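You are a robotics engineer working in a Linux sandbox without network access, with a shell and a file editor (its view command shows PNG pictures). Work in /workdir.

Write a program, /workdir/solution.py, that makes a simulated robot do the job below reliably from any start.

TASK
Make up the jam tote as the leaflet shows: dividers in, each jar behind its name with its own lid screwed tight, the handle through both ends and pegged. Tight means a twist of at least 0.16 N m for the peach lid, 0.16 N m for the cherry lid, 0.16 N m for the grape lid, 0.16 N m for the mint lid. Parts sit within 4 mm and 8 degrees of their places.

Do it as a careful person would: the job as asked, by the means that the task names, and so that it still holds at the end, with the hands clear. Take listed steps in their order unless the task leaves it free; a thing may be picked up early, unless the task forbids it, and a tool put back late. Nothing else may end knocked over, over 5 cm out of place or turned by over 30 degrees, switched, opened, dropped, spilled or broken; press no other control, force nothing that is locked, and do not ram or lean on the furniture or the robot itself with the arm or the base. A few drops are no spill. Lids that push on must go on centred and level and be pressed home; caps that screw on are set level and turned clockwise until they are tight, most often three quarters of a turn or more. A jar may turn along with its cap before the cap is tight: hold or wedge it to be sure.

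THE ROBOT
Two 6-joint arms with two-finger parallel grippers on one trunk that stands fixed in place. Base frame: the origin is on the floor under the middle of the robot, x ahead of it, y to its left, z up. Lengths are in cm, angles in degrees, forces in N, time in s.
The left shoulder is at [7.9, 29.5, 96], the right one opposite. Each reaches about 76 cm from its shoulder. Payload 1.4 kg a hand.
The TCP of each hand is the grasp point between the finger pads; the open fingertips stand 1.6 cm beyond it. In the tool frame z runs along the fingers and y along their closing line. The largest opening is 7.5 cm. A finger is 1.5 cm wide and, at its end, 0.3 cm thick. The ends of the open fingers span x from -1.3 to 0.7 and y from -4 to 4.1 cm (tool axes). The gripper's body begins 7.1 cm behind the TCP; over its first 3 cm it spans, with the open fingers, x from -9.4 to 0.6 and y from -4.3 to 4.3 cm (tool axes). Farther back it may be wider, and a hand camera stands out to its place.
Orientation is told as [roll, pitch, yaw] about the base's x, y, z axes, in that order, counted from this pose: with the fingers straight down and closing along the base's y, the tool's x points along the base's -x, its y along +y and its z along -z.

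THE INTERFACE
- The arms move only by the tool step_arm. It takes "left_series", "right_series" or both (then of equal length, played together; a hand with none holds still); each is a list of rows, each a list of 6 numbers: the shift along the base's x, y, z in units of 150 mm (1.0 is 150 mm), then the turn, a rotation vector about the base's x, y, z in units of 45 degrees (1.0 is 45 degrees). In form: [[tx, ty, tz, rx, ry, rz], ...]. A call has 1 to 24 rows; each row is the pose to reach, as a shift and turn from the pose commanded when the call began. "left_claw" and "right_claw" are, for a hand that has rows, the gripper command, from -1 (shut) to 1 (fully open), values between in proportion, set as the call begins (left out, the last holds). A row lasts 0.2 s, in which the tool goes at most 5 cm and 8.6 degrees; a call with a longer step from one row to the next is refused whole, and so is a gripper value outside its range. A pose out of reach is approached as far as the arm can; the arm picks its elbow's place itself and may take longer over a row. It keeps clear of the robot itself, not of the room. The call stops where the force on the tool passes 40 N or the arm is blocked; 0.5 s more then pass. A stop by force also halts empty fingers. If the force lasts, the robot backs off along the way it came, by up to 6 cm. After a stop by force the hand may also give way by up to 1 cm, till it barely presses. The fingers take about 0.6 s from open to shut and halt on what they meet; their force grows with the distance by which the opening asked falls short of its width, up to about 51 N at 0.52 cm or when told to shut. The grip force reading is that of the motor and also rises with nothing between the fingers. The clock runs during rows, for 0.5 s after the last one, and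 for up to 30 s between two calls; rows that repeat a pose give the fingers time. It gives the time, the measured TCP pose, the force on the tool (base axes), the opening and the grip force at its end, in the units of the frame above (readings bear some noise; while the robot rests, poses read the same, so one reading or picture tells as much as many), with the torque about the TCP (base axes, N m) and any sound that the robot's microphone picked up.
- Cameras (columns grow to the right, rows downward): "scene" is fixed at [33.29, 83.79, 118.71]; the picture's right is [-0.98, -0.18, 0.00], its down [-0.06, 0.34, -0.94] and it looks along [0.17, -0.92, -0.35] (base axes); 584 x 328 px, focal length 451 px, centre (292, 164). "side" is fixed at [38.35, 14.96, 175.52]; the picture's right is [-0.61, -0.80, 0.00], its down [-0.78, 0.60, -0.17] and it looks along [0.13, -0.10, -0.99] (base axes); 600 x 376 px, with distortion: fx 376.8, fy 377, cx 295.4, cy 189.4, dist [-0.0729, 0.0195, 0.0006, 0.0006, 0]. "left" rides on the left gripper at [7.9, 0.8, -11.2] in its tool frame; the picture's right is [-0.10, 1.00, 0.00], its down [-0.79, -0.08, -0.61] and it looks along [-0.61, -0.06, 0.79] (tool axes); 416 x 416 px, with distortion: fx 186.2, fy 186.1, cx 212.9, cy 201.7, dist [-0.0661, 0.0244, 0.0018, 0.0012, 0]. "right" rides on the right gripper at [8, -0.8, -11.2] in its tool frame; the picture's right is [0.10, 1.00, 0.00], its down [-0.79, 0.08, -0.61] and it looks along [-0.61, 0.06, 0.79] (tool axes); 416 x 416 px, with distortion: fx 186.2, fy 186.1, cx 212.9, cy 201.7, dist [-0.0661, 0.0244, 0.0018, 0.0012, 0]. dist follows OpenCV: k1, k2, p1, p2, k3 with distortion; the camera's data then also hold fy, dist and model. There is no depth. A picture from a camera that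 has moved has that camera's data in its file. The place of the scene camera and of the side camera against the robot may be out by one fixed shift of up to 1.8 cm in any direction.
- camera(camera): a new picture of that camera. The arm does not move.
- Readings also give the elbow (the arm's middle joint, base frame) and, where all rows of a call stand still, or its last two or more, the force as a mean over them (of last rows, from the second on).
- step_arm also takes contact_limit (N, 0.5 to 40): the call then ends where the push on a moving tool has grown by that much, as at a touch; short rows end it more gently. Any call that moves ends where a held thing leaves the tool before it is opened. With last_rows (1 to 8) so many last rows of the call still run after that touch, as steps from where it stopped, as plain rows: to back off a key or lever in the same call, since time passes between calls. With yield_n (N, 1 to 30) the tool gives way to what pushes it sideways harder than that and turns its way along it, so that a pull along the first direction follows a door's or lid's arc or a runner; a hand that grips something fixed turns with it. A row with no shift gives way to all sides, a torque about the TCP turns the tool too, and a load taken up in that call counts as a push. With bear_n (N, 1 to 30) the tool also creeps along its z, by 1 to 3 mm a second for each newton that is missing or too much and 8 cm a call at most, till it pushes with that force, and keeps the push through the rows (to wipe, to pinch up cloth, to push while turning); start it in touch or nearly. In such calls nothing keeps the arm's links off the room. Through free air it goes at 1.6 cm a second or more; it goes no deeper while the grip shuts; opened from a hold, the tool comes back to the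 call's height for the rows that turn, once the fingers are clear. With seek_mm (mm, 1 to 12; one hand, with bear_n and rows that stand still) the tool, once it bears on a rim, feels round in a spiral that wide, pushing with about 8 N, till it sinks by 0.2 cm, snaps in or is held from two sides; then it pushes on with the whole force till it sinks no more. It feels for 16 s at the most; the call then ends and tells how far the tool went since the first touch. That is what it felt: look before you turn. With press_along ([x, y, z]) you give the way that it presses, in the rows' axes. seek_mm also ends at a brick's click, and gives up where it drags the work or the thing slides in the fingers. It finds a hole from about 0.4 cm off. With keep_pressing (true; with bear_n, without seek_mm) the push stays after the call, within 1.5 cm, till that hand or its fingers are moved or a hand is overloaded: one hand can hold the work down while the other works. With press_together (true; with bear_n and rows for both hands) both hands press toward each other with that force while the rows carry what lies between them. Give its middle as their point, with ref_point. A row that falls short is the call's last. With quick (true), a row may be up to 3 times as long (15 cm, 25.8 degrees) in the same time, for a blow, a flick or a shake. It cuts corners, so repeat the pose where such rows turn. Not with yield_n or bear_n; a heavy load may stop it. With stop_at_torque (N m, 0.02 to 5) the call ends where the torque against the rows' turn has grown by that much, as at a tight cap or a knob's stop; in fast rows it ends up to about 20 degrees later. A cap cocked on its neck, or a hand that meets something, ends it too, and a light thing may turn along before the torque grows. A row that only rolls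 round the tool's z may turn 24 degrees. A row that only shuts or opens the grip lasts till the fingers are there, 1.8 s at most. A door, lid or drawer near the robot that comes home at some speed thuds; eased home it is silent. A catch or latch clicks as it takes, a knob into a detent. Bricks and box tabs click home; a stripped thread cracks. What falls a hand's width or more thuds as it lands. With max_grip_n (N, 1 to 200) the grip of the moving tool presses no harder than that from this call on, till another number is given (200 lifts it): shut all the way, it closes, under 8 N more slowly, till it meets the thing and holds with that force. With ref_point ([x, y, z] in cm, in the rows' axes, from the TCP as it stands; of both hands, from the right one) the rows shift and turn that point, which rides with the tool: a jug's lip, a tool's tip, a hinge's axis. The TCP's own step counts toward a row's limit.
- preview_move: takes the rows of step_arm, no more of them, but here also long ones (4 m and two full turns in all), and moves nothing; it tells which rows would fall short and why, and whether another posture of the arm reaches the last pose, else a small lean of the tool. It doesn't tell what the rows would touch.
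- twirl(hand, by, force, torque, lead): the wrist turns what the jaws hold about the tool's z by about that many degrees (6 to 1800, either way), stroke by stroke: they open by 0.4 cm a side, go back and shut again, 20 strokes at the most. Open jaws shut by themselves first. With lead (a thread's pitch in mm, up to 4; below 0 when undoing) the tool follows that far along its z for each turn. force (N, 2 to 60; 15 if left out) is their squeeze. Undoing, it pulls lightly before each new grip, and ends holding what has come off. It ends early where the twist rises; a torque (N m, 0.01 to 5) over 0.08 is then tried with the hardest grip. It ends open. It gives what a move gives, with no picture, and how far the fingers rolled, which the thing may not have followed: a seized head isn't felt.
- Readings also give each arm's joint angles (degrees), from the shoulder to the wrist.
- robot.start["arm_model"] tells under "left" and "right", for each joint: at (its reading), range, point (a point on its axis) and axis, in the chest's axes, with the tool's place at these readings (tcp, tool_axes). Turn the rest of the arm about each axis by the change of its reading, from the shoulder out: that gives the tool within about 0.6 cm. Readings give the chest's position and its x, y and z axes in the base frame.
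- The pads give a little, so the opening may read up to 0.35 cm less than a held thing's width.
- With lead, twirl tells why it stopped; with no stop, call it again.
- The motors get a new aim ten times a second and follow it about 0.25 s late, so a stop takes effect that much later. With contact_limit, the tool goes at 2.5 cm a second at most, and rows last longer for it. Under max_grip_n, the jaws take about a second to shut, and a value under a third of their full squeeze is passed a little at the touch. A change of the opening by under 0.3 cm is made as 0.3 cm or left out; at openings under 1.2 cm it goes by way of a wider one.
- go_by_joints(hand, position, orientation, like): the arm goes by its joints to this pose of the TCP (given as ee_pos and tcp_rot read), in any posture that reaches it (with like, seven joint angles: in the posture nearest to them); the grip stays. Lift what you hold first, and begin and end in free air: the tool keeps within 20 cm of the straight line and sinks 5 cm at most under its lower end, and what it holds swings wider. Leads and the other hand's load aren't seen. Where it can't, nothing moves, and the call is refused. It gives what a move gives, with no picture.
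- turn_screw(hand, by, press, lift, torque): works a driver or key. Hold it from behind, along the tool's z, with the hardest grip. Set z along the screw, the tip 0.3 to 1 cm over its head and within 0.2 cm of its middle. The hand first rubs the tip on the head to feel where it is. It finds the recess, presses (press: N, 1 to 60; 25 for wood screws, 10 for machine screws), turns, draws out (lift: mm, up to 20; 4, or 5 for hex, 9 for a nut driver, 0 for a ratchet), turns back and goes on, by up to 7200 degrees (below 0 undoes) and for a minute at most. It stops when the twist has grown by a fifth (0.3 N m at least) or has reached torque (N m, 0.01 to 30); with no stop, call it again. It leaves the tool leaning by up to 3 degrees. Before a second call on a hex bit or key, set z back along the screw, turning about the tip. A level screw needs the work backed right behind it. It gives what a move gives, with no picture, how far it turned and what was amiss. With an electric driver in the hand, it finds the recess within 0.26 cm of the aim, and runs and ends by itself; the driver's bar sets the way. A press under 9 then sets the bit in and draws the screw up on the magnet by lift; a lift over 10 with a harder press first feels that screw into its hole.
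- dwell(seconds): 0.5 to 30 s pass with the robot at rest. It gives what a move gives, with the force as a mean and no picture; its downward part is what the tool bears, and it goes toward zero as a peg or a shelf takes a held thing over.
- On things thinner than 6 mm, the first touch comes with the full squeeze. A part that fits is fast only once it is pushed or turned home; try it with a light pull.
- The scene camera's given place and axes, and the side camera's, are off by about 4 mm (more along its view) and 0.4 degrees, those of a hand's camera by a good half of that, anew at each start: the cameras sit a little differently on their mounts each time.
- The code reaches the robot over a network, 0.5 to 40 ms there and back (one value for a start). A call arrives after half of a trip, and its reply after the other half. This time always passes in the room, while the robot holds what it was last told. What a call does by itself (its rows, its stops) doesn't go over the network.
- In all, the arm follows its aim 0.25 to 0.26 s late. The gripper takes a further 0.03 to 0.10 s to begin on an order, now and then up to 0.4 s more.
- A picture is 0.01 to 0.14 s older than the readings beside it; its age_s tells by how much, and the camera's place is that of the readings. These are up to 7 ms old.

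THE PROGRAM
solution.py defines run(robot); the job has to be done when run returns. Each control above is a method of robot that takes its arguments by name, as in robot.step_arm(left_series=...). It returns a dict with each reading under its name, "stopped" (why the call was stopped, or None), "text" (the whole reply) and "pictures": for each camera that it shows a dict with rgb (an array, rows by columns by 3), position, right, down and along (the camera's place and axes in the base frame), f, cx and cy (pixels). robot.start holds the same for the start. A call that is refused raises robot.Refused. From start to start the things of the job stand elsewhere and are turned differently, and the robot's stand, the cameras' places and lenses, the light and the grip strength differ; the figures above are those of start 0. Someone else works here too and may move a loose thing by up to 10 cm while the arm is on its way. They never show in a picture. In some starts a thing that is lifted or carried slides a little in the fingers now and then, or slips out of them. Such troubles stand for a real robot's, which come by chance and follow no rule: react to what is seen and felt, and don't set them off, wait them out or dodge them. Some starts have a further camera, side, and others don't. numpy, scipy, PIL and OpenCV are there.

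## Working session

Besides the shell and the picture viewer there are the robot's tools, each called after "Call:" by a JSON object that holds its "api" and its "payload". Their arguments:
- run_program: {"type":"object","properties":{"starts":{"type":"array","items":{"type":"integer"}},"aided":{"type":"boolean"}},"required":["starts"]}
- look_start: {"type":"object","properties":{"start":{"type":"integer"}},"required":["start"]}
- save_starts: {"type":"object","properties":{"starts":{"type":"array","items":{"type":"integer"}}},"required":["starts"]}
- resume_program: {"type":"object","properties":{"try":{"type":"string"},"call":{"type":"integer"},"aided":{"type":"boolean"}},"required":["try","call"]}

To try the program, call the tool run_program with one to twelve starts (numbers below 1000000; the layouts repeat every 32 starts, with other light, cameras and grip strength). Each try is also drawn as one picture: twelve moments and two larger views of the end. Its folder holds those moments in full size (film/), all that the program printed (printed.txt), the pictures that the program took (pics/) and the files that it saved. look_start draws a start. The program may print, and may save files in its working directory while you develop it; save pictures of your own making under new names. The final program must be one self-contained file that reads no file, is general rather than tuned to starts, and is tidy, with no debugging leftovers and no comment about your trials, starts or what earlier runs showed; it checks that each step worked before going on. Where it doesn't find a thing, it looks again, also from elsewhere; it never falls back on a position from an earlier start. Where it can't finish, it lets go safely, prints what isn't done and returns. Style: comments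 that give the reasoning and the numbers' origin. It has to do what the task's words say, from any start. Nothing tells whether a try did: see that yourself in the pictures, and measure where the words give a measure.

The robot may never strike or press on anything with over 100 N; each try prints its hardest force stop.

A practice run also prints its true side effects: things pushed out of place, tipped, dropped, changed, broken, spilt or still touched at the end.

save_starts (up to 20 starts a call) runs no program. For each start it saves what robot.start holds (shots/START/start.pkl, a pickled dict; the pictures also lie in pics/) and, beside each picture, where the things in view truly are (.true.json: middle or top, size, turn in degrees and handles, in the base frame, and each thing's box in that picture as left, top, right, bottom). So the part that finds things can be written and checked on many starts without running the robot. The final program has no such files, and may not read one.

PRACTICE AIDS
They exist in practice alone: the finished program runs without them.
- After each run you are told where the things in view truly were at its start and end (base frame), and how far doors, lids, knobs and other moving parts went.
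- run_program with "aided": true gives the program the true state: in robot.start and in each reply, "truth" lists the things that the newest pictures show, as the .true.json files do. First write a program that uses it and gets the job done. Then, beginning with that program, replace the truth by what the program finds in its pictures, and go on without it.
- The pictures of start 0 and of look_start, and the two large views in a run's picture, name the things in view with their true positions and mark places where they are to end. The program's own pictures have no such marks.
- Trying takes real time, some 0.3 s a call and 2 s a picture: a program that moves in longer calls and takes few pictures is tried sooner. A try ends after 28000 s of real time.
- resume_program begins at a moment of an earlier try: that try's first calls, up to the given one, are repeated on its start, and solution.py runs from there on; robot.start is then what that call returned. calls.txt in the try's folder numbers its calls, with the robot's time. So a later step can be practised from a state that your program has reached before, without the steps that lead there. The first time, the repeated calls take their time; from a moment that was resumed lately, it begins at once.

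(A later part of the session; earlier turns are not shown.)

```bash
cd /workdir && cat src/87_lids.py src/88_handle.py src/90_job.py; cat tools/hook.py
```

```text
# ---------------------------------------------------------------- lids
# No hand can reach the tote with its fingers upright, and the posts and neighbours leave little
# room, so a lid is turned in strokes, the slanted hand swinging round it. Fingers cannot get at a jar
# in its cell; pressing it on the tote's floor holds it, with about 0.012 N m for each newton. The
# torque reading is too rough to tell 0.16 N m, so the press sets the twist: once the lid is home, it
# tightens until the jar turns along, at about 0.27 N m.

LID_OPENING = 5.3
# The press (N) by the degrees made: light while the thread catches, hard from just before its end at 270.
PRESSES = (0, 45, 220, 260), (8, 13, 13, 23)
FULL_TURN = 390  # 270 of thread and 30 of tightening, with a quarter more for the jar's creeping along
COURSES = np.arange(-180, 180, 2.5)


def lid_grips(courses, tilts):
    """Grips 2 mm short of the lid's middle, which keeps the fingertips off the tote's ends."""
    grips = grips_at((0, 0, 1.05), courses, tilts)
    grips[..., :3, 3] -= 0.2 * unit(grips[..., :3, 2] * (1, 1, 0))
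    return grips


def cell(flavour):
    """A jar's place in the tote; at the ends 0.5 mm off the middle, so that its lid clears the post."""
    return pose((0, np.clip(CELL_Y[flavour], -7.9, 7.9), FLOOR_Z))


def arcs(world, arm, flavour):
    """For each tilt, the best range of courses over which a hand can turn a lid: (merit, from, to)."""
    found, skip = [], [world.lids[flavour], world.jars[flavour]]
    at = pose(apply(world.tote.T @ cell(flavour), LID_SEAT * EZ))
    for row in rate(world, arm, at @ lid_grips(COURSES, TILTS), LID_OPENING, skip, 0.4):
        best = -np.inf, 0, 0
        for a, b in np.flatnonzero(np.diff(np.r_[0, row > -np.inf, 0])).reshape(-1, 2):
            for low, high in itertools.combinations(range(a, b), 2):
                if 3 <= high - low <= 28:
                    best = max(best, (np.log(high - low) + 0.4 * row[low:high + 1].min(), COURSES[high], COURSES[low]))
        found.append(best)
    return np.array(found)


def check_lid(world, flavour):
    """Looks with both cameras whether a lid sits level and centred on its jar, and gives its height."""
    lid, jar = world.lids[flavour], world.jars[flavour]
    for _ in range(2):
        jar.disturb()
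        lid.disturb()
        if world.look(*world.arms, focus=[jar, lid]) and seen(lid, 0.3):
            break
    else:
        lid.lose()
        raise Trouble(f"the {lid.name} does not show on its jar")
    if lid.local[2, 3] > LID_REST + 0.2 or angle(lid.T[:3, 2], EZ) > 5:
        lid.put(lid.T, None, [0.1] * 3, [2] * 3)
        raise Trouble(f"the {lid.name} sits askew")
    return lid.local[2, 3]


def set_lid(world, flavour):
    """Sets a lid on its jar."""
    lid, jar = world.lids[flavour], world.jars[flavour]
    arm = place(world, lid, lid_grips(ROUND, TILTS), 2 * LID_R, 200, jar, pose((0, 0, LID_REST)), ROUND,
                JAR_H - LID_REST, (0.08, 0.08, 0.15), (1.2, 1.2, 6))
    lid.turned = 0.0
    withdraw(world, arm)
    lid.put(jar.T @ pose((0, 0, check_lid(world, flavour))), jar, (0.02, 0.02, 0.05), [0.3] * 3)


class Turner:
    """A hand at work on the lid of a jar in the tote, over the arc that suits best."""

    def __init__(self, world, flavour):
        self.world, self.flavour = world, flavour
        self.lid, self.jar = world.lids[flavour], world.jars[flavour]
        options = np.array([arcs(world, arm, flavour) for arm in world.arms])
        which, row = np.unravel_index(options[..., 0].argmax(), options.shape[:2])
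        merit, self.start, self.end = options[which, row]
        if merit == -np.inf:
            raise Trouble(f"no room to turn the {self.lid.name}")
        self.arm, self.tilt = world.arms[which], TILTS[row]
        self.centre = inv(lid_grips([0], [self.tilt])[0, 0])[:3, 3]  # the lid's, in the tool frame

    def offset(self):
        """From the middle of the cell to the lid, seen from above."""
        return (self.lid.T - self.world.tote.T @ cell(self.flavour))[:3, 3] * (1, 1, 0)

    def tool(self, course, follow=1):
        """The tool's pose on a course. Across the fingers it aims at the middle of the cell, so that
        shutting centres the jar; along them it follows the lid, or else aims at the middle too."""
        ahead, offset = turn(EZ, course)[:, 0], self.offset()
        return pose(self.lid.T[:3, 3] - offset + follow * ahead * (ahead @ offset)) @ lid_grips([course], [self.tilt])[0, 0]

    def straddle(self):
        """Brings the open fingers round the lid, and the other hand's camera to watch."""
        world, arm = self.world, self.arm
        approach(world, arm, self.tool(self.start), LID_OPENING)
        if not confirm(world, arm, world.tote):
            approach(world, arm, self.tool(self.start), LID_OPENING)
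        watch(world, arm, [*map(self.tool, np.linspace(self.start, self.end, 4)), arm.T], outline(self.lid.shape, self.lid.T))
        check_lid(world, self.flavour)
        if not descend(arm, self.tool(self.start)):
            raise Trouble(f"the fingers met something by the {self.lid.name}")

    def swing(self, course):
        """Takes the open fingers round the lid to a course, and looks. Gives the lid's height."""
        self.arm.follow(self.arm.line(self.tool(course), 1.3, self.centre), hold=2)
        return check_lid(self.world, self.flavour)

    def pinch(self, course):
        if not settle(self.world, self.arm, self.tool(course), GRIP_POINT, (0.25, 0.25, 0.2), (3, 3, 5), 5, [self.jar]):
            raise Trouble(f"the fingers do not get round the {self.lid.name}")
        self.arm.grip(0)
        if abs(self.arm.gap - 2 * LID_R) > 0.45:
            raise Trouble(f"the fingers missed the {self.lid.name}")

    def release(self):
        tote = self.world.tote
        self.arm.grip(LID_OPENING)
        self.jar.put(tote.T @ cell(self.flavour), tote, (0.15, 0.15, 0.01), [0.2] * 3)
        tote.disturb(0.3)

    def stroke(self):
        """Bears down on the gripped lid, turns it clockwise and eases off, all in one move, since an
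        arm that comes to rest under a hard press reports that it is blocked."""
        arm, before = self.arm, self.arm.T
        q = arm.line(self.tool(self.end, 0), 1.3, self.centre)
        force = np.interp(self.lid.turned, *PRESSES) * np.r_[0.6, 1, np.ones(len(q)), 0.6, 0.2, 0]
        q = np.vstack([arm.q, arm.q, q, q[[-1] * 3]])
        down = -np.outer(force, EZ)
        arm.follow(q, push=np.c_[down, np.cross(arm.pose(q)[:, :3, :3] @ self.centre, down) / 100])
        made = -twist(before, arm.T)[5] / DEG
        if made < 0.3 * (self.start - self.end):
            raise Trouble(f"the {self.lid.name} does not turn")
        self.lid.turned += made


def screw_lid(world, flavour):
    """Runs a lid down its thread and tightens it, then shoves the jar to the middle of its cell."""
    turner = Turner(world, flavour)
    turner.straddle()
    lid, height = turner.lid, check_lid(world, flavour)
    dev('turner', flavour, turner.arm.side, turner.tilt, turner.start, turner.end)
    while lid.turned < FULL_TURN or height > LID_SEAT + 0.13:
        if lid.turned > 2 * FULL_TURN:
            raise Trouble(f"the {lid.name} does not go down its thread")
        turner.pinch(turner.start)
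        turner.stroke()
        turner.release()
        height = turner.swing(turner.start)
        dev('stroke total %.0f z %.2f' % (lid.turned, height), turner.offset()[:2], lid.support, rel(world, flavour))
    for course in (turner.start, turner.end) * 2:
        if norm(turner.offset()) < 0.25:
            break
        turner.swing(course)
        turner.pinch(course)
        turner.release()
        check_lid(world, flavour)
        dev('centred', turner.offset()[:2], rel(world, flavour))
    lid.tight = True
    withdraw(world, turner.arm)


# ---------------------------------------------------------------- the handle and its pegs
# The handle is held by one end and pushed in from outside, through the near post and then the far
# one. Places along that way are given as how far the handle's middle is from the tote's.

POST_Y = (POST_IN + POST_OUT) / 2
BEFORE_NEAR, BEFORE_FAR = BAR_HALF[1] + POST_OUT + 0.7, BAR_HALF[1] - POST_IN + 0.7
BAR_DIAGONAL, BAR_OPENING = 2 * np.hypot(BAR_HALF[0], BAR_HALF[2]), 2.9
HALF_TURNS = poses(np.zeros(3), turns(2, [0, 180]))
PEG_IN = 0.75  # a peg is guided this far; deeper, the fingers would meet the post


def bar_pose(y):
    return pose((0, y, HOLE_Z))


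def bar_grips():
    """Only a hand that leans far forward reaches the handle's rests, so it is pinched across its
    diagonal, 1 cm from an end. One column for each way round that it may lie."""
    R = turns(1, [-33, -40, -47])[:, None, None] @ aimed(np.array([-90.0, 90.0])[:, None], np.arange(-50, 51, 5.0))
    R = R.reshape(-1, 3, 3)
    grips = np.vstack([poses((0, k * (BAR_HALF[1] - 1), 0) - R @ GRIP_POINT, R) for k in (-1, 1)])
    return HALF_TURNS @ grips[:, None]


def rate_threading(world, arm, grips, strict=True):
    """The merit of grips for the whole way in, from the side on which they hold the handle."""
    sides = np.sign(grips[..., 1, 3])
    return np.min([rate(world, arm, world.tote.T @ poses(np.multiply.outer(y * sides, EY) + HOLE_Z * EZ, np.eye(3)) @ grips,
                        BAR_OPENING, [world.bar], 2, strict) for y in (0, BEFORE_NEAR / 2, BEFORE_NEAR)], 0)


def at_post(world, end):
    """How far the handle's axis passes from the middle of a post's hole, and whether it is in it."""
    T = inv(world.tote.T) @ world.bar.T
    distance = (end * POST_Y - T[1, 3]) / (T[1, 1] + 1e-9)
    miss = norm(T[:3, 3] + distance * T[:3, 1] - (0, end * POST_Y, HOLE_Z))
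    return miss, miss < 0.5 and abs(distance) < BAR_HALF[1]


def slide(world, arm, T, tolerance):
    """Moves the held handle to pose T (tote's frame), asking for more where friction holds it back."""
    bar, extra = world.bar, 0.0
    goal = world.tote.T @ T
    for _ in range(3):
        arm.follow(arm.line(goal @ pose(extra * EY) @ inv(bar.local), 0.6), free=False, hold=2)
        short = -apply(inv(goal), bar.T[:3, 3])[1]
        if abs(short) < tolerance:
            break
        extra = np.clip(extra * (extra * short > 0) + 0.6 * short, -1, 1)
    world.tote.disturb(0.7)


def thread_bar(world):
    """Puts the handle through both posts. Each move is chosen from what the last pictures show."""
    bar, tote, grips = world.bar, world.tote, bar_grips()
    arm = take(world, bar, grips, BAR_DIAGONAL, 200, lambda arm: rate_threading(world, arm, grips).max(1))
    entered = at_post(world, 1)[1] or at_post(world, -1)[1]
    flip = HALF_TURNS[int(bar.T[:3, 1] @ tote.T[:3, 1] < 0) if entered else
                      rate_threading(world, arm, HALF_TURNS @ inv(bar.local), False).argmax()]
    side = np.sign((flip @ inv(bar.local))[1, 3])
    at = lambda y: shifted(bar_pose(side * y), 0.06 * EZ) @ flip  # a sliding hand sags by that much
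    tool = lambda y: tote.T @ at(y) @ inv(bar.local)

    def watch_post(end, ys):
        hole = apply(tote.T, (0, end * POST_Y, HOLE_Z))
        watch(world, arm, [*map(tool, ys), arm.T],
              np.vstack([outline(shape, T, hole, 2.7) for shape, T in ((TOTE, tote.T), (BAR, tote.T @ at(ys[0])))]))
        return end

    if not entered:
        approach(world, arm, tool(BEFORE_NEAR))
    watched = None
    for _ in range(24):
        end = -side if at_post(world, side)[1] else side
        if watched != end:
            watched = watch_post(end, [BEFORE_NEAR, BEFORE_NEAR - 3] if end == side else [BEFORE_FAR, 0, 10, 20])
        check_hold(world, arm, tote)
        (near, in_near), (far, in_far) = at_post(world, side), at_post(world, -side)
        y = side * apply(inv(tote.T), bar.T[:3, 3])[1]
        dev('bar', side, 'near %.2f far %.2f y %.2f' % (near, far, y), twist(tote.T @ at(y), bar.T) * _TW, arm.gap, arm.force)
        tip = apply(bar.local @ flip, -side * BAR_HALF * EY)
        if in_near and in_far:
            if abs(y) < 0.09:
                break
            slide(world, arm, at(0), 0.08)
        elif not in_near:
            if near < 0.2 and abs(y - BEFORE_NEAR) < 0.55:
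                slide(world, arm, at(BEFORE_NEAR - 1.8), 0.4)
            else:
                if norm(twist(arm.T, tool(BEFORE_NEAR))[:3]) > 0.6:
                    descend(arm, tool(BEFORE_NEAR))
                settle(world, arm, tool(BEFORE_NEAR), tip, (0.12, 0.3, 0.12), (0.7, 2.5, 0.7), 4)
        elif far < 0.22 and abs(y - BEFORE_FAR) < 0.55:
            slide(world, arm, at(BEFORE_FAR - 1.8), 0.4)
        else:
            slide(world, arm, at(max(y - 10.5, BEFORE_FAR)), 0.5)
    if not (at_post(world, 1)[1] and at_post(world, -1)[1]):
        raise Trouble("the handle does not go through the posts")
    let_go(arm, BAR_OPENING, tote)
    bar.put(tote.T @ pose((0, bar.local[1, 3], HOLE_Z - 0.1)), tote, (0.06, 0.2, 0.04), (0.2, 1.5, 0.3))
    withdraw(world, arm)
    verify(world, bar, bar_pose(0), arm)


def insert_peg(world, end):
    """Sets a peg into the handle, outside the post at one end."""
    bar, home = world.bar, pose((0, end * PEG_Y, PEG_Z))
    peg = next_loose(world, world.pegs, apply(bar.T, home[:3, 3]))
    grips = grips_at((0, 0, 2.9), np.arange(-180, 180, 10.0), np.arange(-165, 166, 10.0))
    arm = place(world, peg, grips, 2 * HEAD_R, 200, bar, shifted(home, (SHAFT_H - PEG_IN) * EZ), ROUND, PEG_IN,
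                (0.07, 0.07, 0.25), (3, 3, 20), home=(0, end * (PEG_Y + 0.05), 0))
    peg.put(bar.T @ shifted(home, 0.2 * EZ), bar, (0.06, 0.06, 0.4), (2, 2, 2))
    withdraw(world, arm)
    verify(world, peg, home, arm)


# ---------------------------------------------------------------- the job

ORDER = ("peach", "mint", "grape", "cherry")  # the end cells first, while their neighbours leave room
ATTEMPTS = 6


def next_loose(world, things, near):
    """Of several like things, the one that is in a hand, or else the loose one nearest to a point."""
    return min((t for t in things if not isinstance(t.parent, Thing)),
               key=lambda t: (t.parent is None) * norm(t.T[:3, 3] - near))


def verify(world, thing, goal, arm):
    """Looks whether a thing sits at its goal in its parent's frame. If not, it counts as loose again."""
    world.look(arm, arm.other, focus=[world.tote, thing])
    if not seen(thing):
        inspect(world, arm, outline(thing.shape, thing.T), [thing])
    miss = twist(goal, thing.local)[:3]
    dev('verify', thing.name, miss, angle(thing.local[:3, 2], EZ), thing.support)
    if not seen(thing, 0.3):
        thing.lose()
        raise Trouble(f"the {thing.name} does not show in its place")
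    if np.hypot(*miss[:2]) > 0.5 or abs(miss[2]) > 0.3 or angle(thing.local[:3, 2], EZ) > 7:
        thing.put(thing.T, None, [0.2] * 3, [2] * 3)
        raise Trouble(f"the {thing.name} does not sit in its place")


def insert_divider(world, y):
    tote, goal, yaws = world.tote, pose((0, y, FLOOR_Z)), (0, 180)
    divider = next_loose(world, world.dividers, apply(tote.T, goal[:3, 3]))
    arm = place(world, divider, grips_at((0, 0, 2.5), yaws, TILTS), DIVIDER_T, 200, tote, goal, yaws,
                WALL_Z - FLOOR_Z, (0.08, 0.08, 0.25), (3, 1.5, 1))
    withdraw(world, arm)
    verify(world, divider, goal, arm)
    divider.put(tote.T @ goal, tote, (0.05, 0.06, 0.02), (1, 0.3, 0.7))


def insert_jar(world, flavour):
    """Takes a jar by its neck, which is 3.9 cm across, and sets it into its cell."""
    tote, jar, goal = world.tote, world.jars[flavour], cell(flavour)
    arm = place(world, jar, grips_at((0, 0, 5.05), ROUND, TILTS), 3.9, 30, tote, goal, ROUND,
                WALL_Z - FLOOR_Z, (0.13, 0.13, 0.25), (2.5, 2.5, 10))
    withdraw(world, arm)
    verify(world, jar, goal, arm)
    jar.put(tote.T @ pose(np.r_[jar.local[:2, 3], FLOOR_Z]), tote, (0.15, 0.15, 0.02), [0.3] * 3)


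def to_do(world):
    """The steps that are still open, in the leaflet's order: (what, function, its arguments)."""
    tote, bar = world.tote, world.bar
    empty = lambda things, host, side: not any(t.parent is host and t.local[1, 3] * side > 0 for t in things)
    name = lambda side: "left" if side > 0 else "right"
    steps = [(f"put the {name(y)} divider in", insert_divider, [y]) for y in SLOT_Y if empty(world.dividers, tote, y)]
    steps += [(f"put the {f} jar behind its name", insert_jar, [f]) for f in ORDER if world.jars[f].parent is not tote]
    for f in ORDER:
        steps += [(f"set the {f} lid on", set_lid, [f])] * (world.lids[f].parent is not world.jars[f])
        steps += [(f"screw the {f} lid tight", screw_lid, [f])] * (not world.lids[f].tight)
    steps += [("put the handle through both ends", thread_bar, [])] * (bar.parent is not tote)
    return steps + [(f"peg the handle's {name(k)} end", insert_peg, [k]) for k in (1, -1) if empty(world.pegs, bar, k)]


def recover(world):
    """After a trouble: finds out what the hands still hold, frees them otherwise, and looks at the tote."""
    for arm in world.arms:
        if arm.held:
            arm.grip(0, arm.pinch[1], rows=5)
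            if arm.gap < 0.6 * arm.pinch[0]:
                arm.held.lose()
                arm.held = None
        if not arm.held:
            if arm.shut:
                arm.grip(min(arm.gap + 1.0, WIDEST))
            withdraw(world, arm)
    arm, tote = min(world.arms, key=lambda a: (a.held is not None, norm(a.T[:3, 3]))), world.tote
    tote.disturb(1.5)
    tote.astray = not (inspect(world, arm, outline(TOTE, tote.T), [tote], 22) and seen(tote))


def work(world):
    """Does the open steps one by one, each up to ATTEMPTS times."""
    failures, troubled = collections.Counter(), False
    while steps := to_do(world):
        what, step, arguments = steps[0]
        if failures[what] >= ATTEMPTS:
            return
        try:
            if troubled:
                troubled = False
                recover(world)
            search_for(world, [t for t in world.things if t.parent is None and (t.local is None or t.astray)])
            step(world, *arguments)
            save_state(what.replace(' ', '-').replace("'", ''))
        except Trouble as trouble:
            print(f"Trouble ({what}): {trouble}")
            failures[what] += 1
            troubled = True


def finish(world):
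    """Puts down what is still in a hand, and takes both hands away from the work."""
    for arm in world.arms:
        try:
            if arm.held and not (arm.held is world.bar and (at_post(world, 1)[1] or at_post(world, -1)[1])):
                put_down(world, arm)
            elif arm.shut:
                arm.grip(min(arm.gap + 1.2, WIDEST))
                arm.held = None
            park(world, arm)
        except Trouble as trouble:
            print(f"Trouble (clearing the {arm.side} hand): {trouble}")


def run(robot):
    world = World(robot)
    try:
        survey(world)
    except Trouble as trouble:
        print(f"Trouble (looking round): {trouble}")
    if world.views:
        work(world)
        finish(world)
    left = [what for what, _, _ in to_do(world)]
    print("Not done: " + "; ".join(left) if left else "The tote is made up.")
# ---- dev hooks (never part of the final program)
import pickle, time, traceback, builtins
np.set_printoptions(suppress=True, linewidth=200, precision=2)
_log = open('dev.txt', 'w'); _N = [0, 0]; _W = [None]
def dev(*a): builtins.print('[%d]' % _N[0], *a, file=_log, flush=True)
def print(*a, **k): dev('PRINT', *a); builtins.print(*a, **k)
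_TW = np.array([1, 1, 1, 57.3, 57.3, 57.3])
class _Robot:
    def __init__(s, r): s.r = r; s.start = r.start; s.Refused = r.Refused; s.truth = None
    def __getattr__(s, n):
        def call(**k):
            o = getattr(s.r, n)(**k); _N[0] += 1
            if o.get('stopped'): dev('STOPPED', o['stopped'])
            extra = [l for l in o['text'].split('\n') if n != 'camera' and ('reach' in l or not l.startswith(('left', 'right', 'clock', 'chest', 'truth', 'stop')))]
            if extra: dev('TEXT', extra)
            if n == 'camera' and o.get('truth'): s.truth = o['truth']
            return o
        return call
def _draw(m, k, scale=2):
    pic = m.views[k][0].what; im = cv2.resize(pic.rgb.astype(np.uint8), None, fx=scale, fy=scale, interpolation=cv2.INTER_CUBIC)
    n = np.cumsum([0] + [len(e.owner) for e in m.edges])
    for p, h in zip(m.edges[k].pixels, m.hit[n[k]:n[k + 1]]):
        cv2.circle(im, tuple(np.round(((p + .5) * scale - .5) * 4).astype(int)), 2, (0, 255, 0) if h > .4 else (255, 0, 255), -1, cv2.LINE_AA, 2)
    return im[:300 * scale]
_look = World.look
def _look2(self, *arms, focus=(), **k):
    T0 = [a.T for a in arms]; F0 = [t.T for t in focus]; t0 = time.process_time()
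    ok = _look(self, *arms, focus=focus, **k); m = self.match; m.linearise()
    if not ok: dev('look FAILED'); return ok
    cv2.imwrite('look%04d.jpg' % _N[0], np.hstack([_draw(m, i) for i in range(len(arms))])[..., ::-1], [1, 88])
    dev('look', ok, '%.1fs' % (time.process_time() - t0), *['%s %.2f/%d %s' % (a.side[0], *m.support(view=i), twist(T, a.T)[:3]) for i, (a, T) in enumerate(zip(arms, T0))],
        *['| %s %.2f/%d %s' % (t.name, *t.support, twist(T, t.T) * _TW) for t, T in zip(focus, F0)])
    return ok
World.look = _look2
def _wrap(name, after=None):
    f = globals()[name]
    def g(*a, **k):
        n0 = _N[0]; t0 = time.process_time()
        try: r = f(*a, **k)
        except Trouble as e: dev(name, 'TROUBLE', e); raise
        dev(name, 'calls', _N[0] - n0, '%.1fs' % (time.process_time() - t0), after(r, *a, **k) if after else '')
        return r
    globals()[name] = g
def _ct(T): return 'at %s course %.0f tilt %.0f' % (T[:3, 3], heading(np.cross(T[:3, 1], EZ)), angle(T[:3, 2], -EZ))
_wrap('settle', lambda r, w, arm, goal, point, *a, **k: (r, twist(arm.T @ pose(point), goal @ pose(point)) * _TW))
_wrap('travel', lambda r, w, arm, T, **k: '%s %s q %s err %s' % (arm.side, _ct(T), arm.q.round(), twist(arm.T, T)[:3]))
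_wrap('pick', lambda r, w, arm, thing, *a, **k: '%s %s gap %.2f' % (arm.side, thing.name, arm.gap))
for _n in ('set_in', 'survey', 'recover', 'put_down'): _wrap(_n)
_wrap('press_home', lambda r, arm, T, *a, **k: (r, twist(T, arm.held.T) * _TW))
_init = World.__init__
def _init2(self, robot): _init(self, robot); _W[0] = self
World.__init__ = _init2
def save_state(tag):
    w = _W[0]; r = w.robot; keep = (w.views, getattr(w, 'match', None)); w.views, w.match, w.robot = [], None, None
    for a in w.arms: a.robot = None; a.lens.rgb = None; a.reply = {'stopped': None, 'text': ''}
    import copyreg, io
    shapes = {id(v): k for k, v in _shapes().items()}
    class P(pickle.Pickler):
        def persistent_id(s, o):
            if isinstance(o, Shape): return shapes[id(o)]
            if isinstance(o, type) and o.__name__ in _CLS and o is globals()[o.__name__]: return 'cls:' + o.__name__
    with open('state_%04d_%s.pkl' % (_N[0], tag), 'wb') as f: P(f).dump(w)
    w.views, w.match = keep; w.robot = r
    for a in w.arms: a.robot = r
    dev('STATE', tag)
_CLS = ('World', 'Arm', 'Thing', 'Filter', 'Kinematics', 'Picture')
def _shapes(): return dict(TOTE=TOTE, BAR=BAR, DIVIDER=DIVIDER, PEG=PEG, GLASS=GLASS, **{'J' + k: v for k, v in JARS.items()}, **{'L' + k: v for k, v in LIDS.items()})
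def load_state(data, robot):
    import io
    class U(pickle.Unpickler):
        def persistent_load(s, k): return globals()[k[4:]] if k.startswith('cls:') else _shapes()[k]
    w = U(io.BytesIO(data)).load(); w.robot = robot; _W[0] = w
    for a in w.arms: a.robot = robot; a.__dict__.setdefault('shut', False); a.__dict__.setdefault('pinch', (0, 200))
    for t in w.things:
        for k, v in dict(last=None, astray=False, handled=False, rest=None).items(): t.__dict__.setdefault(k, v)
    return w
_run = run
def truth(w, key):
    dev('TRUTH', *['%s %s yaw %s tilt %s;' % (t['name'], t['centre'], t.get('yaw'), t.get('tilt')) for t in w.robot.truth or [] if key in t['name'] or t['name'] == 'wooden tote'])
def run(robot):
    try:
        if 'STATE' in globals():
            import base64, zlib
            _N[0] = STATE[0]; r = _Robot(robot); w = load_state(zlib.decompress(base64.b64decode(STATE[1])), r); work(w); finish(w)
        else: _run(_Robot(robot))
    except Exception: dev(traceback.format_exc()); builtins.print(traceback.format_exc()[-400:])
    try: save_state('end')
    except Exception: dev(traceback.format_exc())
def rel(world, f):
    t = {t['name']: t for t in world.robot.truth or []}
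    j, l = t.get(f + ' jam jar'), t.get(f + ' lid')
    if j and l: return 'REL %s %s %s %s %s %s' % (wrap(l['yaw'] - j['yaw']), j['yaw'], j['centre'], l['centre'][2], l['tilt'], [(x['centre'], x['yaw']) for n, x in t.items() if 'tote' in n and 'leaf' not in n])
_log2 = open('moves.txt', 'w'); _follow = Arm.follow
def _follow2(self, path, push=None, joints=None, **k):
    q0 = self.q.copy(); T0 = self.T; r = _follow(self, path, push=push, joints=joints, **k); goal = np.array(path)[-1]
    builtins.print('[%d]' % _N[0], self.side[0], 'q', self.q.round(1), 'asked', goal - q0, 'first', np.array(path)[0] - q0, 'miss', self.q - goal, 'j', ''.join(map(str, joints * 1)) if joints is not None else '-', 'xyz miss', twist(self.pose(goal), self.T)[:3], 'F', self.force, file=_log2, flush=True)
    return r
Arm.follow = _follow2
```

```bash
cd /workdir && grep -E "turner|stroke total|STOPPED|PRINT|centred" runs/033_start0/dev.txt | cut -c1-170 | head -70
```

```text
[102] PRINT Trouble (put the mint jar behind its name): the mint jar was moved
[218] turner peach right 50 72.5 47.5
[228] stroke total 25 z 4.60 [-0.17 -0.2 ] (0.8170816403567259, 91) REL 11.0 -77.0 [55.8, 13.8, 78.0] 80.6 0 [([55.9, 6.0, 81.1], -90.0)]
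[236] stroke total 51 z 4.59 [-0.23 -0.3 ] (0.7343171380360201, 93) REL -11.0 -79.0 [55.7, 13.6, 78.0] 80.6 0 [([55.9, 6.0, 81.1], -90.0)]
[244] stroke total 76 z 4.57 [-0.25 -0.28] (0.6946342673441456, 99) REL -35.0 -80.0 [55.6, 13.6, 78.0] 80.5 0 [([55.9, 6.0, 81.1], -90.0)]
[252] stroke total 101 z 4.51 [-0.27 -0.27] (0.7760058900866801, 99) REL -59.0 -81.0 [55.6, 13.6, 78.0] 80.5 0 [([55.9, 6.0, 81.1], -90.0)]
[260] stroke total 127 z 4.50 [-0.27 -0.28] (0.7609069184118163, 102) REL -84.0 -82.0 [55.6, 13.6, 78.0] 80.5 0 [([55.9, 6.0, 81.1], -90.0)]
[266] stroke total 153 z 4.48 [-0.19 -0.29] (0.7718905328930282, 99) REL -109.0 -82.0 [55.7, 13.6, 78.0] 80.5 0 [([55.8, 6.0, 81.1], -90.0)]
[272] stroke total 178 z 4.45 [-0.1  -0.28] (0.7265593325848069, 102) REL -134.0 -82.0 [55.8, 13.6, 78.0] 80.4 0 [([55.8, 6.0, 81.1], -90.0)]
[278] stroke total 204 z 4.42 [-0.13 -0.29] (0.7446427673509165, 99) REL -159.0 -82.0 [55.8, 13.6, 78.0] 80.4 0 [([55.8, 6.0, 81.1], -90.0)]
[284] stroke total 229 z 4.39 [-0.16 -0.29] (0.7398598516130369, 102) REL 178.0 -83.0 [55.7, 13.6, 78.0] 80.4 0 [([55.8, 6.0, 81.1], -90.0)]
[290] stroke total 255 z 4.38 [-0.18 -0.29] (0.8428569814722786, 98) REL 152.0 -82.0 [55.7, 13.6, 78.0] 80.4 0 [([55.8, 6.0, 81.1], -90.0)]
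[296] stroke total 281 z 4.35 [-0.25 -0.26] (0.7059738201760858, 110) REL 131.0 -86.0 [55.6, 13.6, 78.0] 80.3 0 [([55.8, 6.0, 81.1], -90.0)]
[304] stroke total 306 z 4.34 [-0.26 -0.29] (0.7597711384563214, 102) REL 126.0 -106.0 [55.6, 13.6, 78.0] 80.3 0 [([55.8, 6.0, 81.1], -90.0)]
[311] stroke total 332 z 4.34 [-0.28 -0.29] (0.8073465388761158, 99) REL 122.0 -127.0 [55.6, 13.6, 78.0] 80.3 0 [([55.8, 6.0, 81.1], -90.0)]
[318] stroke total 358 z 4.34 [-0.27 -0.3 ] (0.7569929356728247, 99) REL 123.0 -153.0 [55.6, 13.6, 78.0] 80.3 0 [([55.8, 6.0, 81.1], -90.0)]
[325] stroke total 384 z 4.34 [-0.26 -0.28] (0.7640509520984478, 100) REL 122.0 -177.0 [55.6, 13.6, 78.0] 80.3 0 [([55.8, 5.9, 81.1], -90.0)]
[331] stroke total 409 z 4.33 [-0.26 -0.27] (0.7714416696822074, 103) REL 119.0 161.0 [55.5, 13.6, 78.0] 80.3 0 [([55.8, 5.9, 81.1], -90.0)]
[340] centred [-0.05 -0.25] REL 119.0 161.0 [55.8, 13.6, 78.0] 80.3 0 [([55.8, 5.9, 81.1], -90.0)]
[347] centred [-0.08 -0.23] REL 119.0 161.0 [55.7, 13.6, 78.0] 80.3 0 [([55.8, 5.9, 81.1], -90.0)]
[385] turner mint left 45 -50.0 -75.0
[391] stroke total 25 z 4.59 [-0.04  0.01] (0.4962530244660042, 89) REL 13.0 -168.0 [55.7, -1.9, 78.0] 80.6 0 [([55.8, 5.9, 81.1], -90.0)]
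[397] stroke total 50 z 4.56 [-0.05  0.1 ] (0.4878808980523289, 92) REL -11.0 -168.0 [55.7, -1.8, 78.0] 80.6 0 [([55.8, 5.9, 81.1], -90.0)]
[403] stroke total 76 z 4.54 [-0.06  0.13] (0.4832949837681438, 91) REL -35.0 -169.0 [55.7, -1.8, 78.0] 80.5 0 [([55.8, 5.9, 81.1], -90.0)]
[409] stroke total 101 z 4.51 [-0.09  0.13] (0.4834168868227347, 93) REL -59.0 -169.0 [55.6, -1.8, 78.0] 80.5 0 [([55.8, 5.9, 81.1], -90.0)]
[415] stroke total 126 z 4.48 [-0.14  0.2 ] (0.5215250880283213, 92) REL -84.0 -168.0 [55.6, -1.7, 78.0] 80.5 0 [([55.8, 5.9, 81.1], -90.0)]
[421] stroke total 152 z 4.44 [-0.14  0.17] (0.5139351266487643, 91) REL -108.0 -169.0 [55.6, -1.7, 78.0] 80.5 0 [([55.8, 5.9, 81.1], -90.0)]
[427] stroke total 177 z 4.41 [-0.15  0.18] (0.5039411860399421, 90) REL -133.0 -169.0 [55.6, -1.7, 78.0] 80.4 0 [([55.8, 5.9, 81.1], -90.0)]
[433] stroke total 202 z 4.39 [-0.14  0.2 ] (0.5027372298127317, 89) REL -158.0 -169.0 [55.6, -1.7, 78.0] 80.4 0 [([55.8, 5.9, 81.1], -90.0)]
[439] stroke total 227 z 4.36 [-0.16  0.22] (0.5244867958437675, 90) REL 178.0 -170.0 [55.6, -1.7, 78.0] 80.4 0 [([55.8, 5.9, 81.1], -90.0)]
[445] stroke total 252 z 4.32 [-0.14  0.22] (0.49211372020271893, 87) REL 153.0 -170.0 [55.6, -1.7, 78.0] 80.3 0 [([55.8, 5.9, 81.1], -90.0)]
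[451] stroke total 277 z 4.31 [-0.11  0.22] (0.4966591750958076, 87) REL 135.0 -176.0 [55.6, -1.7, 78.0] 80.3 0 [([55.8, 5.9, 81.1], -90.0)]
[453] STOPPED stopped in row 11 (left hand): the arm was blocked; the commanded pose is now the measured one
[458] stroke total 290 z 4.30 [0.17 0.21] (0.5366357471439768, 85) REL 135.0 174.0 [56.0, -1.7, 78.0] 80.3 0 [([55.8, 5.9, 81.1], -90.0)]
[460] STOPPED stopped in row 13 (left hand): the arm was blocked; the commanded pose is now the measured one
[465] stroke total 309 z 4.30 [0.12 0.19] (0.536966460643455, 86) REL 135.0 157.0 [55.9, -1.7, 78.0] 80.3 0 [([55.8, 5.9, 81.1], -90.0)]
[467] STOPPED stopped in row 11 (left hand): the arm was blocked; the commanded pose is now the measured one
[472] stroke total 321 z 4.30 [0.22 0.13] (0.5029330844856936, 87) REL 135.0 147.0 [56.0, -1.8, 78.0] 80.3 0 [([55.8, 5.9, 81.1], -90.0)]
[474] STOPPED stopped in row 13 (left hand): the arm was blocked; the commanded pose is now the measured one
[479] stroke total 341 z 4.30 [0.13 0.17] (0.5492434427521753, 87) REL 135.0 131.0 [55.9, -1.7, 78.0] 80.3 0 [([55.8, 5.9, 81.1], -90.0)]
[481] STOPPED stopped in row 13 (left hand): the arm was blocked; the commanded pose is now the measured one
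[486] stroke total 361 z 4.30 [0.14 0.22] (0.5394152782565778, 85) REL 133.0 115.0 [55.9, -1.7, 78.0] 80.3 0 [([55.8, 5.9, 81.1], -90.0)]
[488] STOPPED stopped in row 12 (left hand): the arm was blocked; the commanded pose is now the measured one
[493] stroke total 376 z 4.31 [0.2  0.25] (0.5124969828306478, 87) REL 132.0 102.0 [56.0, -1.7, 78.0] 80.3 0 [([55.8, 5.9, 81.1], -90.0)]
[497] STOPPED stopped in row 14 (left hand): the arm was blocked; the commanded pose is now the measured one
[502] stroke total 396 z 4.31 [0.16 0.25] (0.5197661933535268, 86) REL 133.0 83.0 [56.0, -1.7, 78.0] 80.3 0 [([55.8, 5.9, 81.1], -90.0)]
[511] centred [-0.03  0.08] REL 132.0 82.0 [55.8, -1.9, 78.0] 80.3 0 [([55.8, 5.9, 81.1], -90.0)]
[549] turner grape left 50 -27.5 -75.0
[555] stroke total 48 z 4.60 [ 0.08 -0.  ] (0.6084520945648639, 76) REL -99.0 -128.0 [55.9, 3.2, 78.0] 80.6 0 [([55.8, 5.9, 81.1], -90.0)]
[561] stroke total 95 z 4.55 [-0.15  0.19] (0.5452453187195643, 86) REL -145.0 -125.0 [55.7, 3.4, 78.0] 80.5 0 [([55.8, 5.9, 81.1], -90.0)]
[567] stroke total 143 z 4.49 [-0.2   0.13] (0.5543948542400986, 94) REL 168.0 -126.0 [55.6, 3.4, 78.0] 80.5 0 [([55.8, 5.9, 81.1], -90.0)]
[575] stroke total 191 z 4.44 [-0.17  0.09] (0.5148200876267448, 91) REL 122.0 -126.0 [55.6, 3.3, 78.0] 80.4 0 [([55.8, 5.9, 81.1], -90.0)]
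[581] stroke total 238 z 4.38 [-0.22  0.11] (0.5160195705502315, 86) REL 76.0 -122.0 [55.5, 3.5, 78.0] 80.4 0 [([55.8, 5.9, 81.1], -90.0)]
[588] stroke total 286 z 4.34 [-0.13  0.14] (0.5271008968018847, 89) REL 44.0 -136.0 [55.7, 3.5, 78.0] 80.3 0 [([55.8, 5.9, 81.1], -90.0)]
[595] stroke total 333 z 4.32 [-0.08  0.22] (0.5739533144320027, 87) REL 39.0 -172.0 [55.6, 3.5, 78.0] 80.3 0 [([55.8, 5.9, 81.1], -90.0)]
[602] stroke total 380 z 4.31 [-0.08  0.23] (0.5822014665804373, 90) REL 38.0 148.0 [55.7, 3.5, 78.0] 80.3 0 [([55.8, 5.9, 81.1], -90.0)]
[609] stroke total 428 z 4.33 [0.01 0.25] (0.5440821268279659, 86) REL 38.0 104.0 [55.9, 3.5, 78.0] 80.3 0 [([55.8, 5.9, 81.1], -90.0)]
[656] turner cherry left 30 -40.0 -82.5
[662] stroke total 42 z 4.61 [0.03 0.01] (0.682178539737506, 90) REL 4.0 -95.0 [55.9, 8.5, 78.0] 80.6 0 [([55.8, 5.9, 81.1], -90.0)]
[668] stroke total 85 z 4.57 [0.04 0.05] (0.7089972950353298, 92) REL -38.0 -95.0 [56.0, 8.5, 78.0] 80.5 0 [([55.8, 5.9, 81.1], -90.0)]
[674] stroke total 127 z 4.54 [0.01 0.11] (0.7065679147444863, 90) REL -80.0 -95.0 [56.0, 8.6, 78.0] 80.5 0 [([55.8, 5.9, 81.1], -90.0)]
[680] stroke total 170 z 4.49 [-0.04  0.11] (0.6900910959055356, 87) REL -121.0 -95.0 [55.9, 8.6, 78.0] 80.4 0 [([55.9, 5.9, 81.1], -90.0)]
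[686] stroke total 212 z 4.44 [-0.03  0.1 ] (0.7149478105034804, 85) REL -163.0 -95.0 [55.9, 8.6, 78.0] 80.4 0 [([55.9, 5.9, 81.1], -90.0)]
[692] stroke total 254 z 4.40 [-0.03  0.15] (0.6980193373628426, 88) REL 158.0 -97.0 [55.9, 8.6, 78.0] 80.3 0 [([55.9, 5.9, 81.1], -90.0)]
[698] stroke total 296 z 4.37 [0.13 0.36] (0.6998089434133343, 82) REL 144.0 -124.0 [56.1, 8.9, 78.0] 80.3 0 [([55.9, 5.9, 81.1], -90.0)]
[704] stroke total 338 z 4.35 [0.11 0.32] (0.7279968361881198, 79) REL 140.0 -160.0 [56.1, 8.8, 78.0] 80.3 0 [([55.9, 5.9, 81.1], -90.0)]
[710] stroke total 381 z 4.35 [0.1  0.13] (0.7306486068036444, 87) REL 141.0 163.0 [56.0, 8.6, 78.0] 80.3 0 [([55.9, 5.9, 81.1], -91.0)]
[716] stroke total 423 z 4.33 [0.17 0.32] (0.743245734224358, 82) REL 140.0 124.0 [56.1, 8.8, 78.0] 80.3 0 [([55.9, 5.9, 81.1], -91.0)]
[723] centred [-0.03  0.04] REL 141.0 123.0 [55.9, 8.5, 78.0] 80.3 0 [([55.9, 5.9, 81.1], -91.0)]
[864] PRINT Trouble (put the handle through both ends): the tote was moved
```

```bash
cd /workdir && grep -E "turner|stroke total|STOPPED|PRINT|centred" runs/033_start14/dev.txt | cut -c1-190 | sed -n 1,60p; head -c 1500 runs/033_start14/calls.txt
```

```text
[40] PRINT Trouble (put the right divider in): the fingers met something by the divider
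[108] PRINT Trouble (put the mint jar behind its name): the fingers missed the mint jar
[123] PRINT Trouble (put the mint jar behind its name): the fingers missed the mint jar
[134] PRINT Trouble (put the mint jar behind its name): the fingers missed the mint jar
[240] turner peach right 50 72.5 50.0
[246] stroke total 23 z 4.62 [-0.01 -0.28] (0.8076916660114593, 89) REL 152.0 146.0 [55.6, 9.1, 78.0] 80.6 0 [([55.7, 1.5, 81.1], -89.0)]
[254] stroke total 46 z 4.59 [ 0.02 -0.29] (0.74307822388033, 99) REL 130.0 145.0 [55.6, 9.1, 78.0] 80.6 0 [([55.7, 1.5, 81.1], -89.0)]
[262] stroke total 68 z 4.57 [-0.07 -0.21] (0.7670827210597387, 94) REL 109.0 144.0 [55.5, 9.1, 78.0] 80.6 0 [([55.7, 1.5, 81.1], -89.0)]
[268] stroke total 92 z 4.55 [-0.19 -0.19] (0.7434500892827843, 100) REL 89.0 142.0 [55.4, 9.2, 78.0] 80.5 0 [([55.7, 1.5, 81.1], -89.0)]
[276] stroke total 115 z 4.52 [-0.2  -0.24] (0.7359028519296847, 93) REL 69.0 139.0 [55.4, 9.1, 78.0] 80.5 0 [([55.7, 1.5, 81.1], -89.0)]
[282] stroke total 138 z 4.49 [-0.16 -0.26] (0.7321139977999647, 95) REL 47.0 139.0 [55.4, 9.1, 78.0] 80.5 0 [([55.7, 1.5, 81.1], -89.0)]
[288] stroke total 161 z 4.47 [-0.12 -0.27] (0.7936428765231104, 97) REL 24.0 139.0 [55.5, 9.1, 78.0] 80.5 0 [([55.7, 1.5, 81.1], -89.0)]
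[296] stroke total 184 z 4.44 [-0.03 -0.27] (0.745746310753332, 97) REL 2.0 138.0 [55.6, 9.1, 78.0] 80.4 0 [([55.7, 1.5, 81.1], -89.0)]
[302] stroke total 207 z 4.42 [-0.07 -0.27] (0.7759687523322593, 93) REL -20.0 137.0 [55.5, 9.1, 78.0] 80.4 0 [([55.7, 1.5, 81.1], -89.0)]
[310] stroke total 230 z 4.39 [-0.09 -0.24] (0.7823217741454771, 96) REL -41.0 136.0 [55.5, 9.1, 78.0] 80.4 0 [([55.7, 1.5, 81.1], -89.0)]
[316] stroke total 253 z 4.38 [-0.06 -0.28] (0.7830341433366889, 94) REL -64.0 136.0 [55.5, 9.1, 78.0] 80.4 0 [([55.7, 1.5, 81.1], -89.0)]
[322] stroke total 277 z 4.35 [-0.17 -0.27] (0.7637255898151274, 93) REL -86.0 135.0 [55.4, 9.1, 78.0] 80.3 0 [([55.7, 1.5, 81.1], -89.0)]
[328] stroke total 299 z 4.33 [-0.25 -0.28] (0.7762600093000692, 96) REL -97.0 123.0 [55.3, 9.1, 78.0] 80.3 0 [([55.7, 1.5, 81.1], -89.0)]
[334] stroke total 322 z 4.32 [-0.23 -0.29] (0.7369309705543087, 96) REL -98.0 102.0 [55.3, 9.0, 78.0] 80.3 0 [([55.7, 1.4, 81.1], -89.0)]
[340] stroke total 345 z 4.31 [-0.23 -0.29] (0.7500592256543874, 95) REL -104.0 85.0 [55.3, 9.1, 78.0] 80.3 0 [([55.7, 1.4, 81.1], -89.0)]
[346] stroke total 369 z 4.31 [-0.24 -0.28] (0.7887562521544168, 94) REL -104.0 62.0 [55.3, 9.1, 78.0] 80.3 0 [([55.7, 1.4, 81.1], -89.0)]
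[352] stroke total 392 z 4.31 [-0.24 -0.28] (0.7740809803258094, 95) REL -104.0 39.0 [55.3, 9.1, 78.0] 80.3 0 [([55.7, 1.4, 81.1], -89.0)]
[359] centred [-0.24 -0.28] REL -104.0 39.0 [55.3, 9.1, 78.0] 80.3 0 [([55.7, 1.4, 81.1], -89.0)]
[366] centred [-0.25 -0.24] REL -104.0 39.0 [55.3, 9.1, 78.0] 80.3 0 [([55.6, 1.4, 81.1], -89.0)]
[373] centred [-0.13 -0.28] REL -105.0 40.0 [55.4, 9.1, 78.0] 80.3 0 [([55.6, 1.4, 81.1], -89.0)]
[380] centred [-0.17 -0.26] REL -104.0 39.0 [55.4, 9.1, 78.0] 80.3 0 [([55.6, 1.4, 81.1], -89.0)]
[416] turner mint left 45 -47.5 -72.5
[422] stroke total 25 z 4.60 [-0.08  0.11] (0.522741342391922, 70) REL 82.0 -130.0 [55.6, -6.3, 78.0] 80.6 0 [([55.7, 1.4, 81.1], -89.0)]
[432] stroke total 50 z 4.56 [-0.13  0.05] (0.44381954550762015, 71) REL 58.0 -129.0 [55.5, -6.3, 78.0] 80.6 0 [([55.7, 1.4, 81.1], -89.0)]
[440] stroke total 76 z 4.51 [-0.05  0.06] (0.41985896256942923, 77) REL 33.0 -130.0 [55.5, -6.3, 78.0] 80.5 0 [([55.7, 1.4, 81.1], -89.0)]
[446] stroke total 102 z 4.49 [-0.12  0.11] (0.47647006972999845, 75) REL 7.0 -130.0 [55.6, -6.2, 78.0] 80.5 0 [([55.7, 1.4, 81.1], -89.0)]
[452] stroke total 128 z 4.47 [-0.16  0.07] (0.40018692301076464, 77) REL -17.0 -131.0 [55.5, -6.3, 78.0] 80.5 0 [([55.7, 1.4, 81.1], -89.0)]
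[458] stroke total 154 z 4.45 [-0.14  0.16] (0.4708193510477992, 77) REL -42.0 -132.0 [55.6, -6.2, 78.0] 80.5 0 [([55.7, 1.4, 81.1], -89.0)]
[466] stroke total 179 z 4.42 [-0.18  0.08] (0.501119647754976, 77) REL -66.0 -132.0 [55.6, -6.3, 78.0] 80.4 0 [([55.7, 1.4, 81.1], -89.0)]
[472] stroke total 204 z 4.40 [-0.18  0.11] (0.4412910614601581, 78) REL -90.0 -133.0 [55.6, -6.3, 78.0] 80.4 0 [([55.7, 1.4, 81.1], -89.0)]
[478] stroke total 230 z 4.38 [-0.17  0.1 ] (0.4342692972232782, 80) REL -115.0 -133.0 [55.6, -6.3, 78.0] 80.4 0 [([55.7, 1.4, 81.1], -89.0)]
[484] stroke total 255 z 4.34 [-0.1   0.17] (0.47529442438588365, 75) REL -140.0 -133.0 [55.6, -6.2, 78.0] 80.3 0 [([55.7, 1.4, 81.1], -89.0)]
[486] STOPPED stopped in row 12 (left hand): the arm was blocked; the commanded pose is now the measured one
[491] stroke total 267 z 4.33 [-0.02  0.12] (0.49742917015518007, 74) REL -149.0 -136.0 [55.7, -6.3, 78.0] 80.3 0 [([55.7, 1.4, 81.1], -89.0)]
[493] STOPPED stopped in row 11 (left hand): the arm was blocked; the commanded pose is now the measured one
[493] PRINT Trouble (screw the mint lid tight): the mint lid does not turn
[508] turner mint left 45 -47.5 -72.5
[510] STOPPED stopped in row 10 (left hand): the arm was blocked; the commanded pose is now the measured one
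[510] PRINT Trouble (screw the mint lid tight): the mint lid does not turn
[522] turner mint left 45 -47.5 -72.5
[524] STOPPED stopped in row 10 (left hand): the arm was blocked; the commanded pose is now the measured one
[524] PRINT Trouble (screw the mint lid tight): the mint lid does not turn
[536] turner mint left 45 -47.5 -72.5
[538] STOPPED stopped in row 9 (left hand): the arm was blocked; the commanded pose is now the measured one
[538] PRINT Trouble (screw the mint lid tight): the mint lid does not turn
[550] turner mint left 45 -47.5 -72.5
[558] STOPPED stopped in row 10 (left hand): the arm was blocked; the commanded pose is now the measured one
[558] PRINT Trouble (screw the mint lid tight): the mint lid does not turn
[570] turner mint left 45 -47.5 -72.5
[574] STOPPED stopped in row 10 (left hand): the arm was blocked; the commanded pose is now the measured one
[574] PRINT Trouble (screw the mint lid tight): the mint lid does not turn
[579] PRINT Not done: screw the mint lid tight; set the grape lid on; screw the grape lid tight; set the cherry lid on; screw the cherry lid tight; put the handle through both ends; peg the 
1 0.8 s go_by_joints
2 4.9 s step_arm
3 5.0 s camera
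4 5.7 s go_by_joints
5 9.9 s step_arm
6 9.9 s camera
7 10.2 s camera
8 10.4 s camera
9 12.6 s step_arm
10 12.7 s camera
11 14.9 s step_arm
12 14.9 s camera
13 24.2 s step_arm
14 28.0 s step_arm
15 28.1 s camera
16 31.0 s step_arm
17 31.0 s camera
18 33.6 s step_arm
19 35.3 s step_arm
20 37.0 s step_arm
21 39.9 s step_arm
22 40.0 s camera
23 43.6 s step_arm
24 45.4 s step_arm
25 45.4 s camera
26 45.4 s camera
27 47.9 s step_arm
28 49.6 s step_arm
29 51.0 s step_arm
30 53.3 s step_arm
31 54.8 s step_arm
32 57.5 s step_arm
33 57.5 s camera
34 57.5 s camera
35 60.6 s step_arm
36 65.8 s step_arm
37 67.9 s step_arm
38 71.7 s step_arm
39 71.8 s camera
40 74.2 s step_arm
41 76.6 s step_arm
42 79.3 s step_arm
43 82.1 s step_arm
44 82.2 s camera
45 85.7 s step_arm
46 85.7 s camera
47 88.3 s step_arm
48 88.3 s camera
49 90.9 s step_arm
50 92.7 s step_arm
51 94.4 s step_arm
52 97.5 s step_arm
53 97.5 s camera
54 99.7 s step_arm
55 100.5 s go_by_joints
56 105.2 s step_arm
57 107.2 s step_arm
58 107.2 s camera
59 107.3 s camera
60 109.9 s step_arm
61 111.6 s step_arm
62 113.0 s step_arm
63 114.7 s step_arm
64 116.1 s step_arm
65 117.8 s step_arm
66 119.1 s step_arm
67 124.3 s step_arm
68 126.5 s step_arm
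69 128.2 s step_arm
70 131.0 s step_arm
71 131.1 s camera
72 131.1 s camera
73 134.8 s step_arm
74 139.1 s step_arm
75 139.2 s camera
76 141.5 s step_arm
77 141.5 s camera
78 144.5 s step_arm
79 145.8 s step_arm
80 147.9 s step_arm
81 15
```

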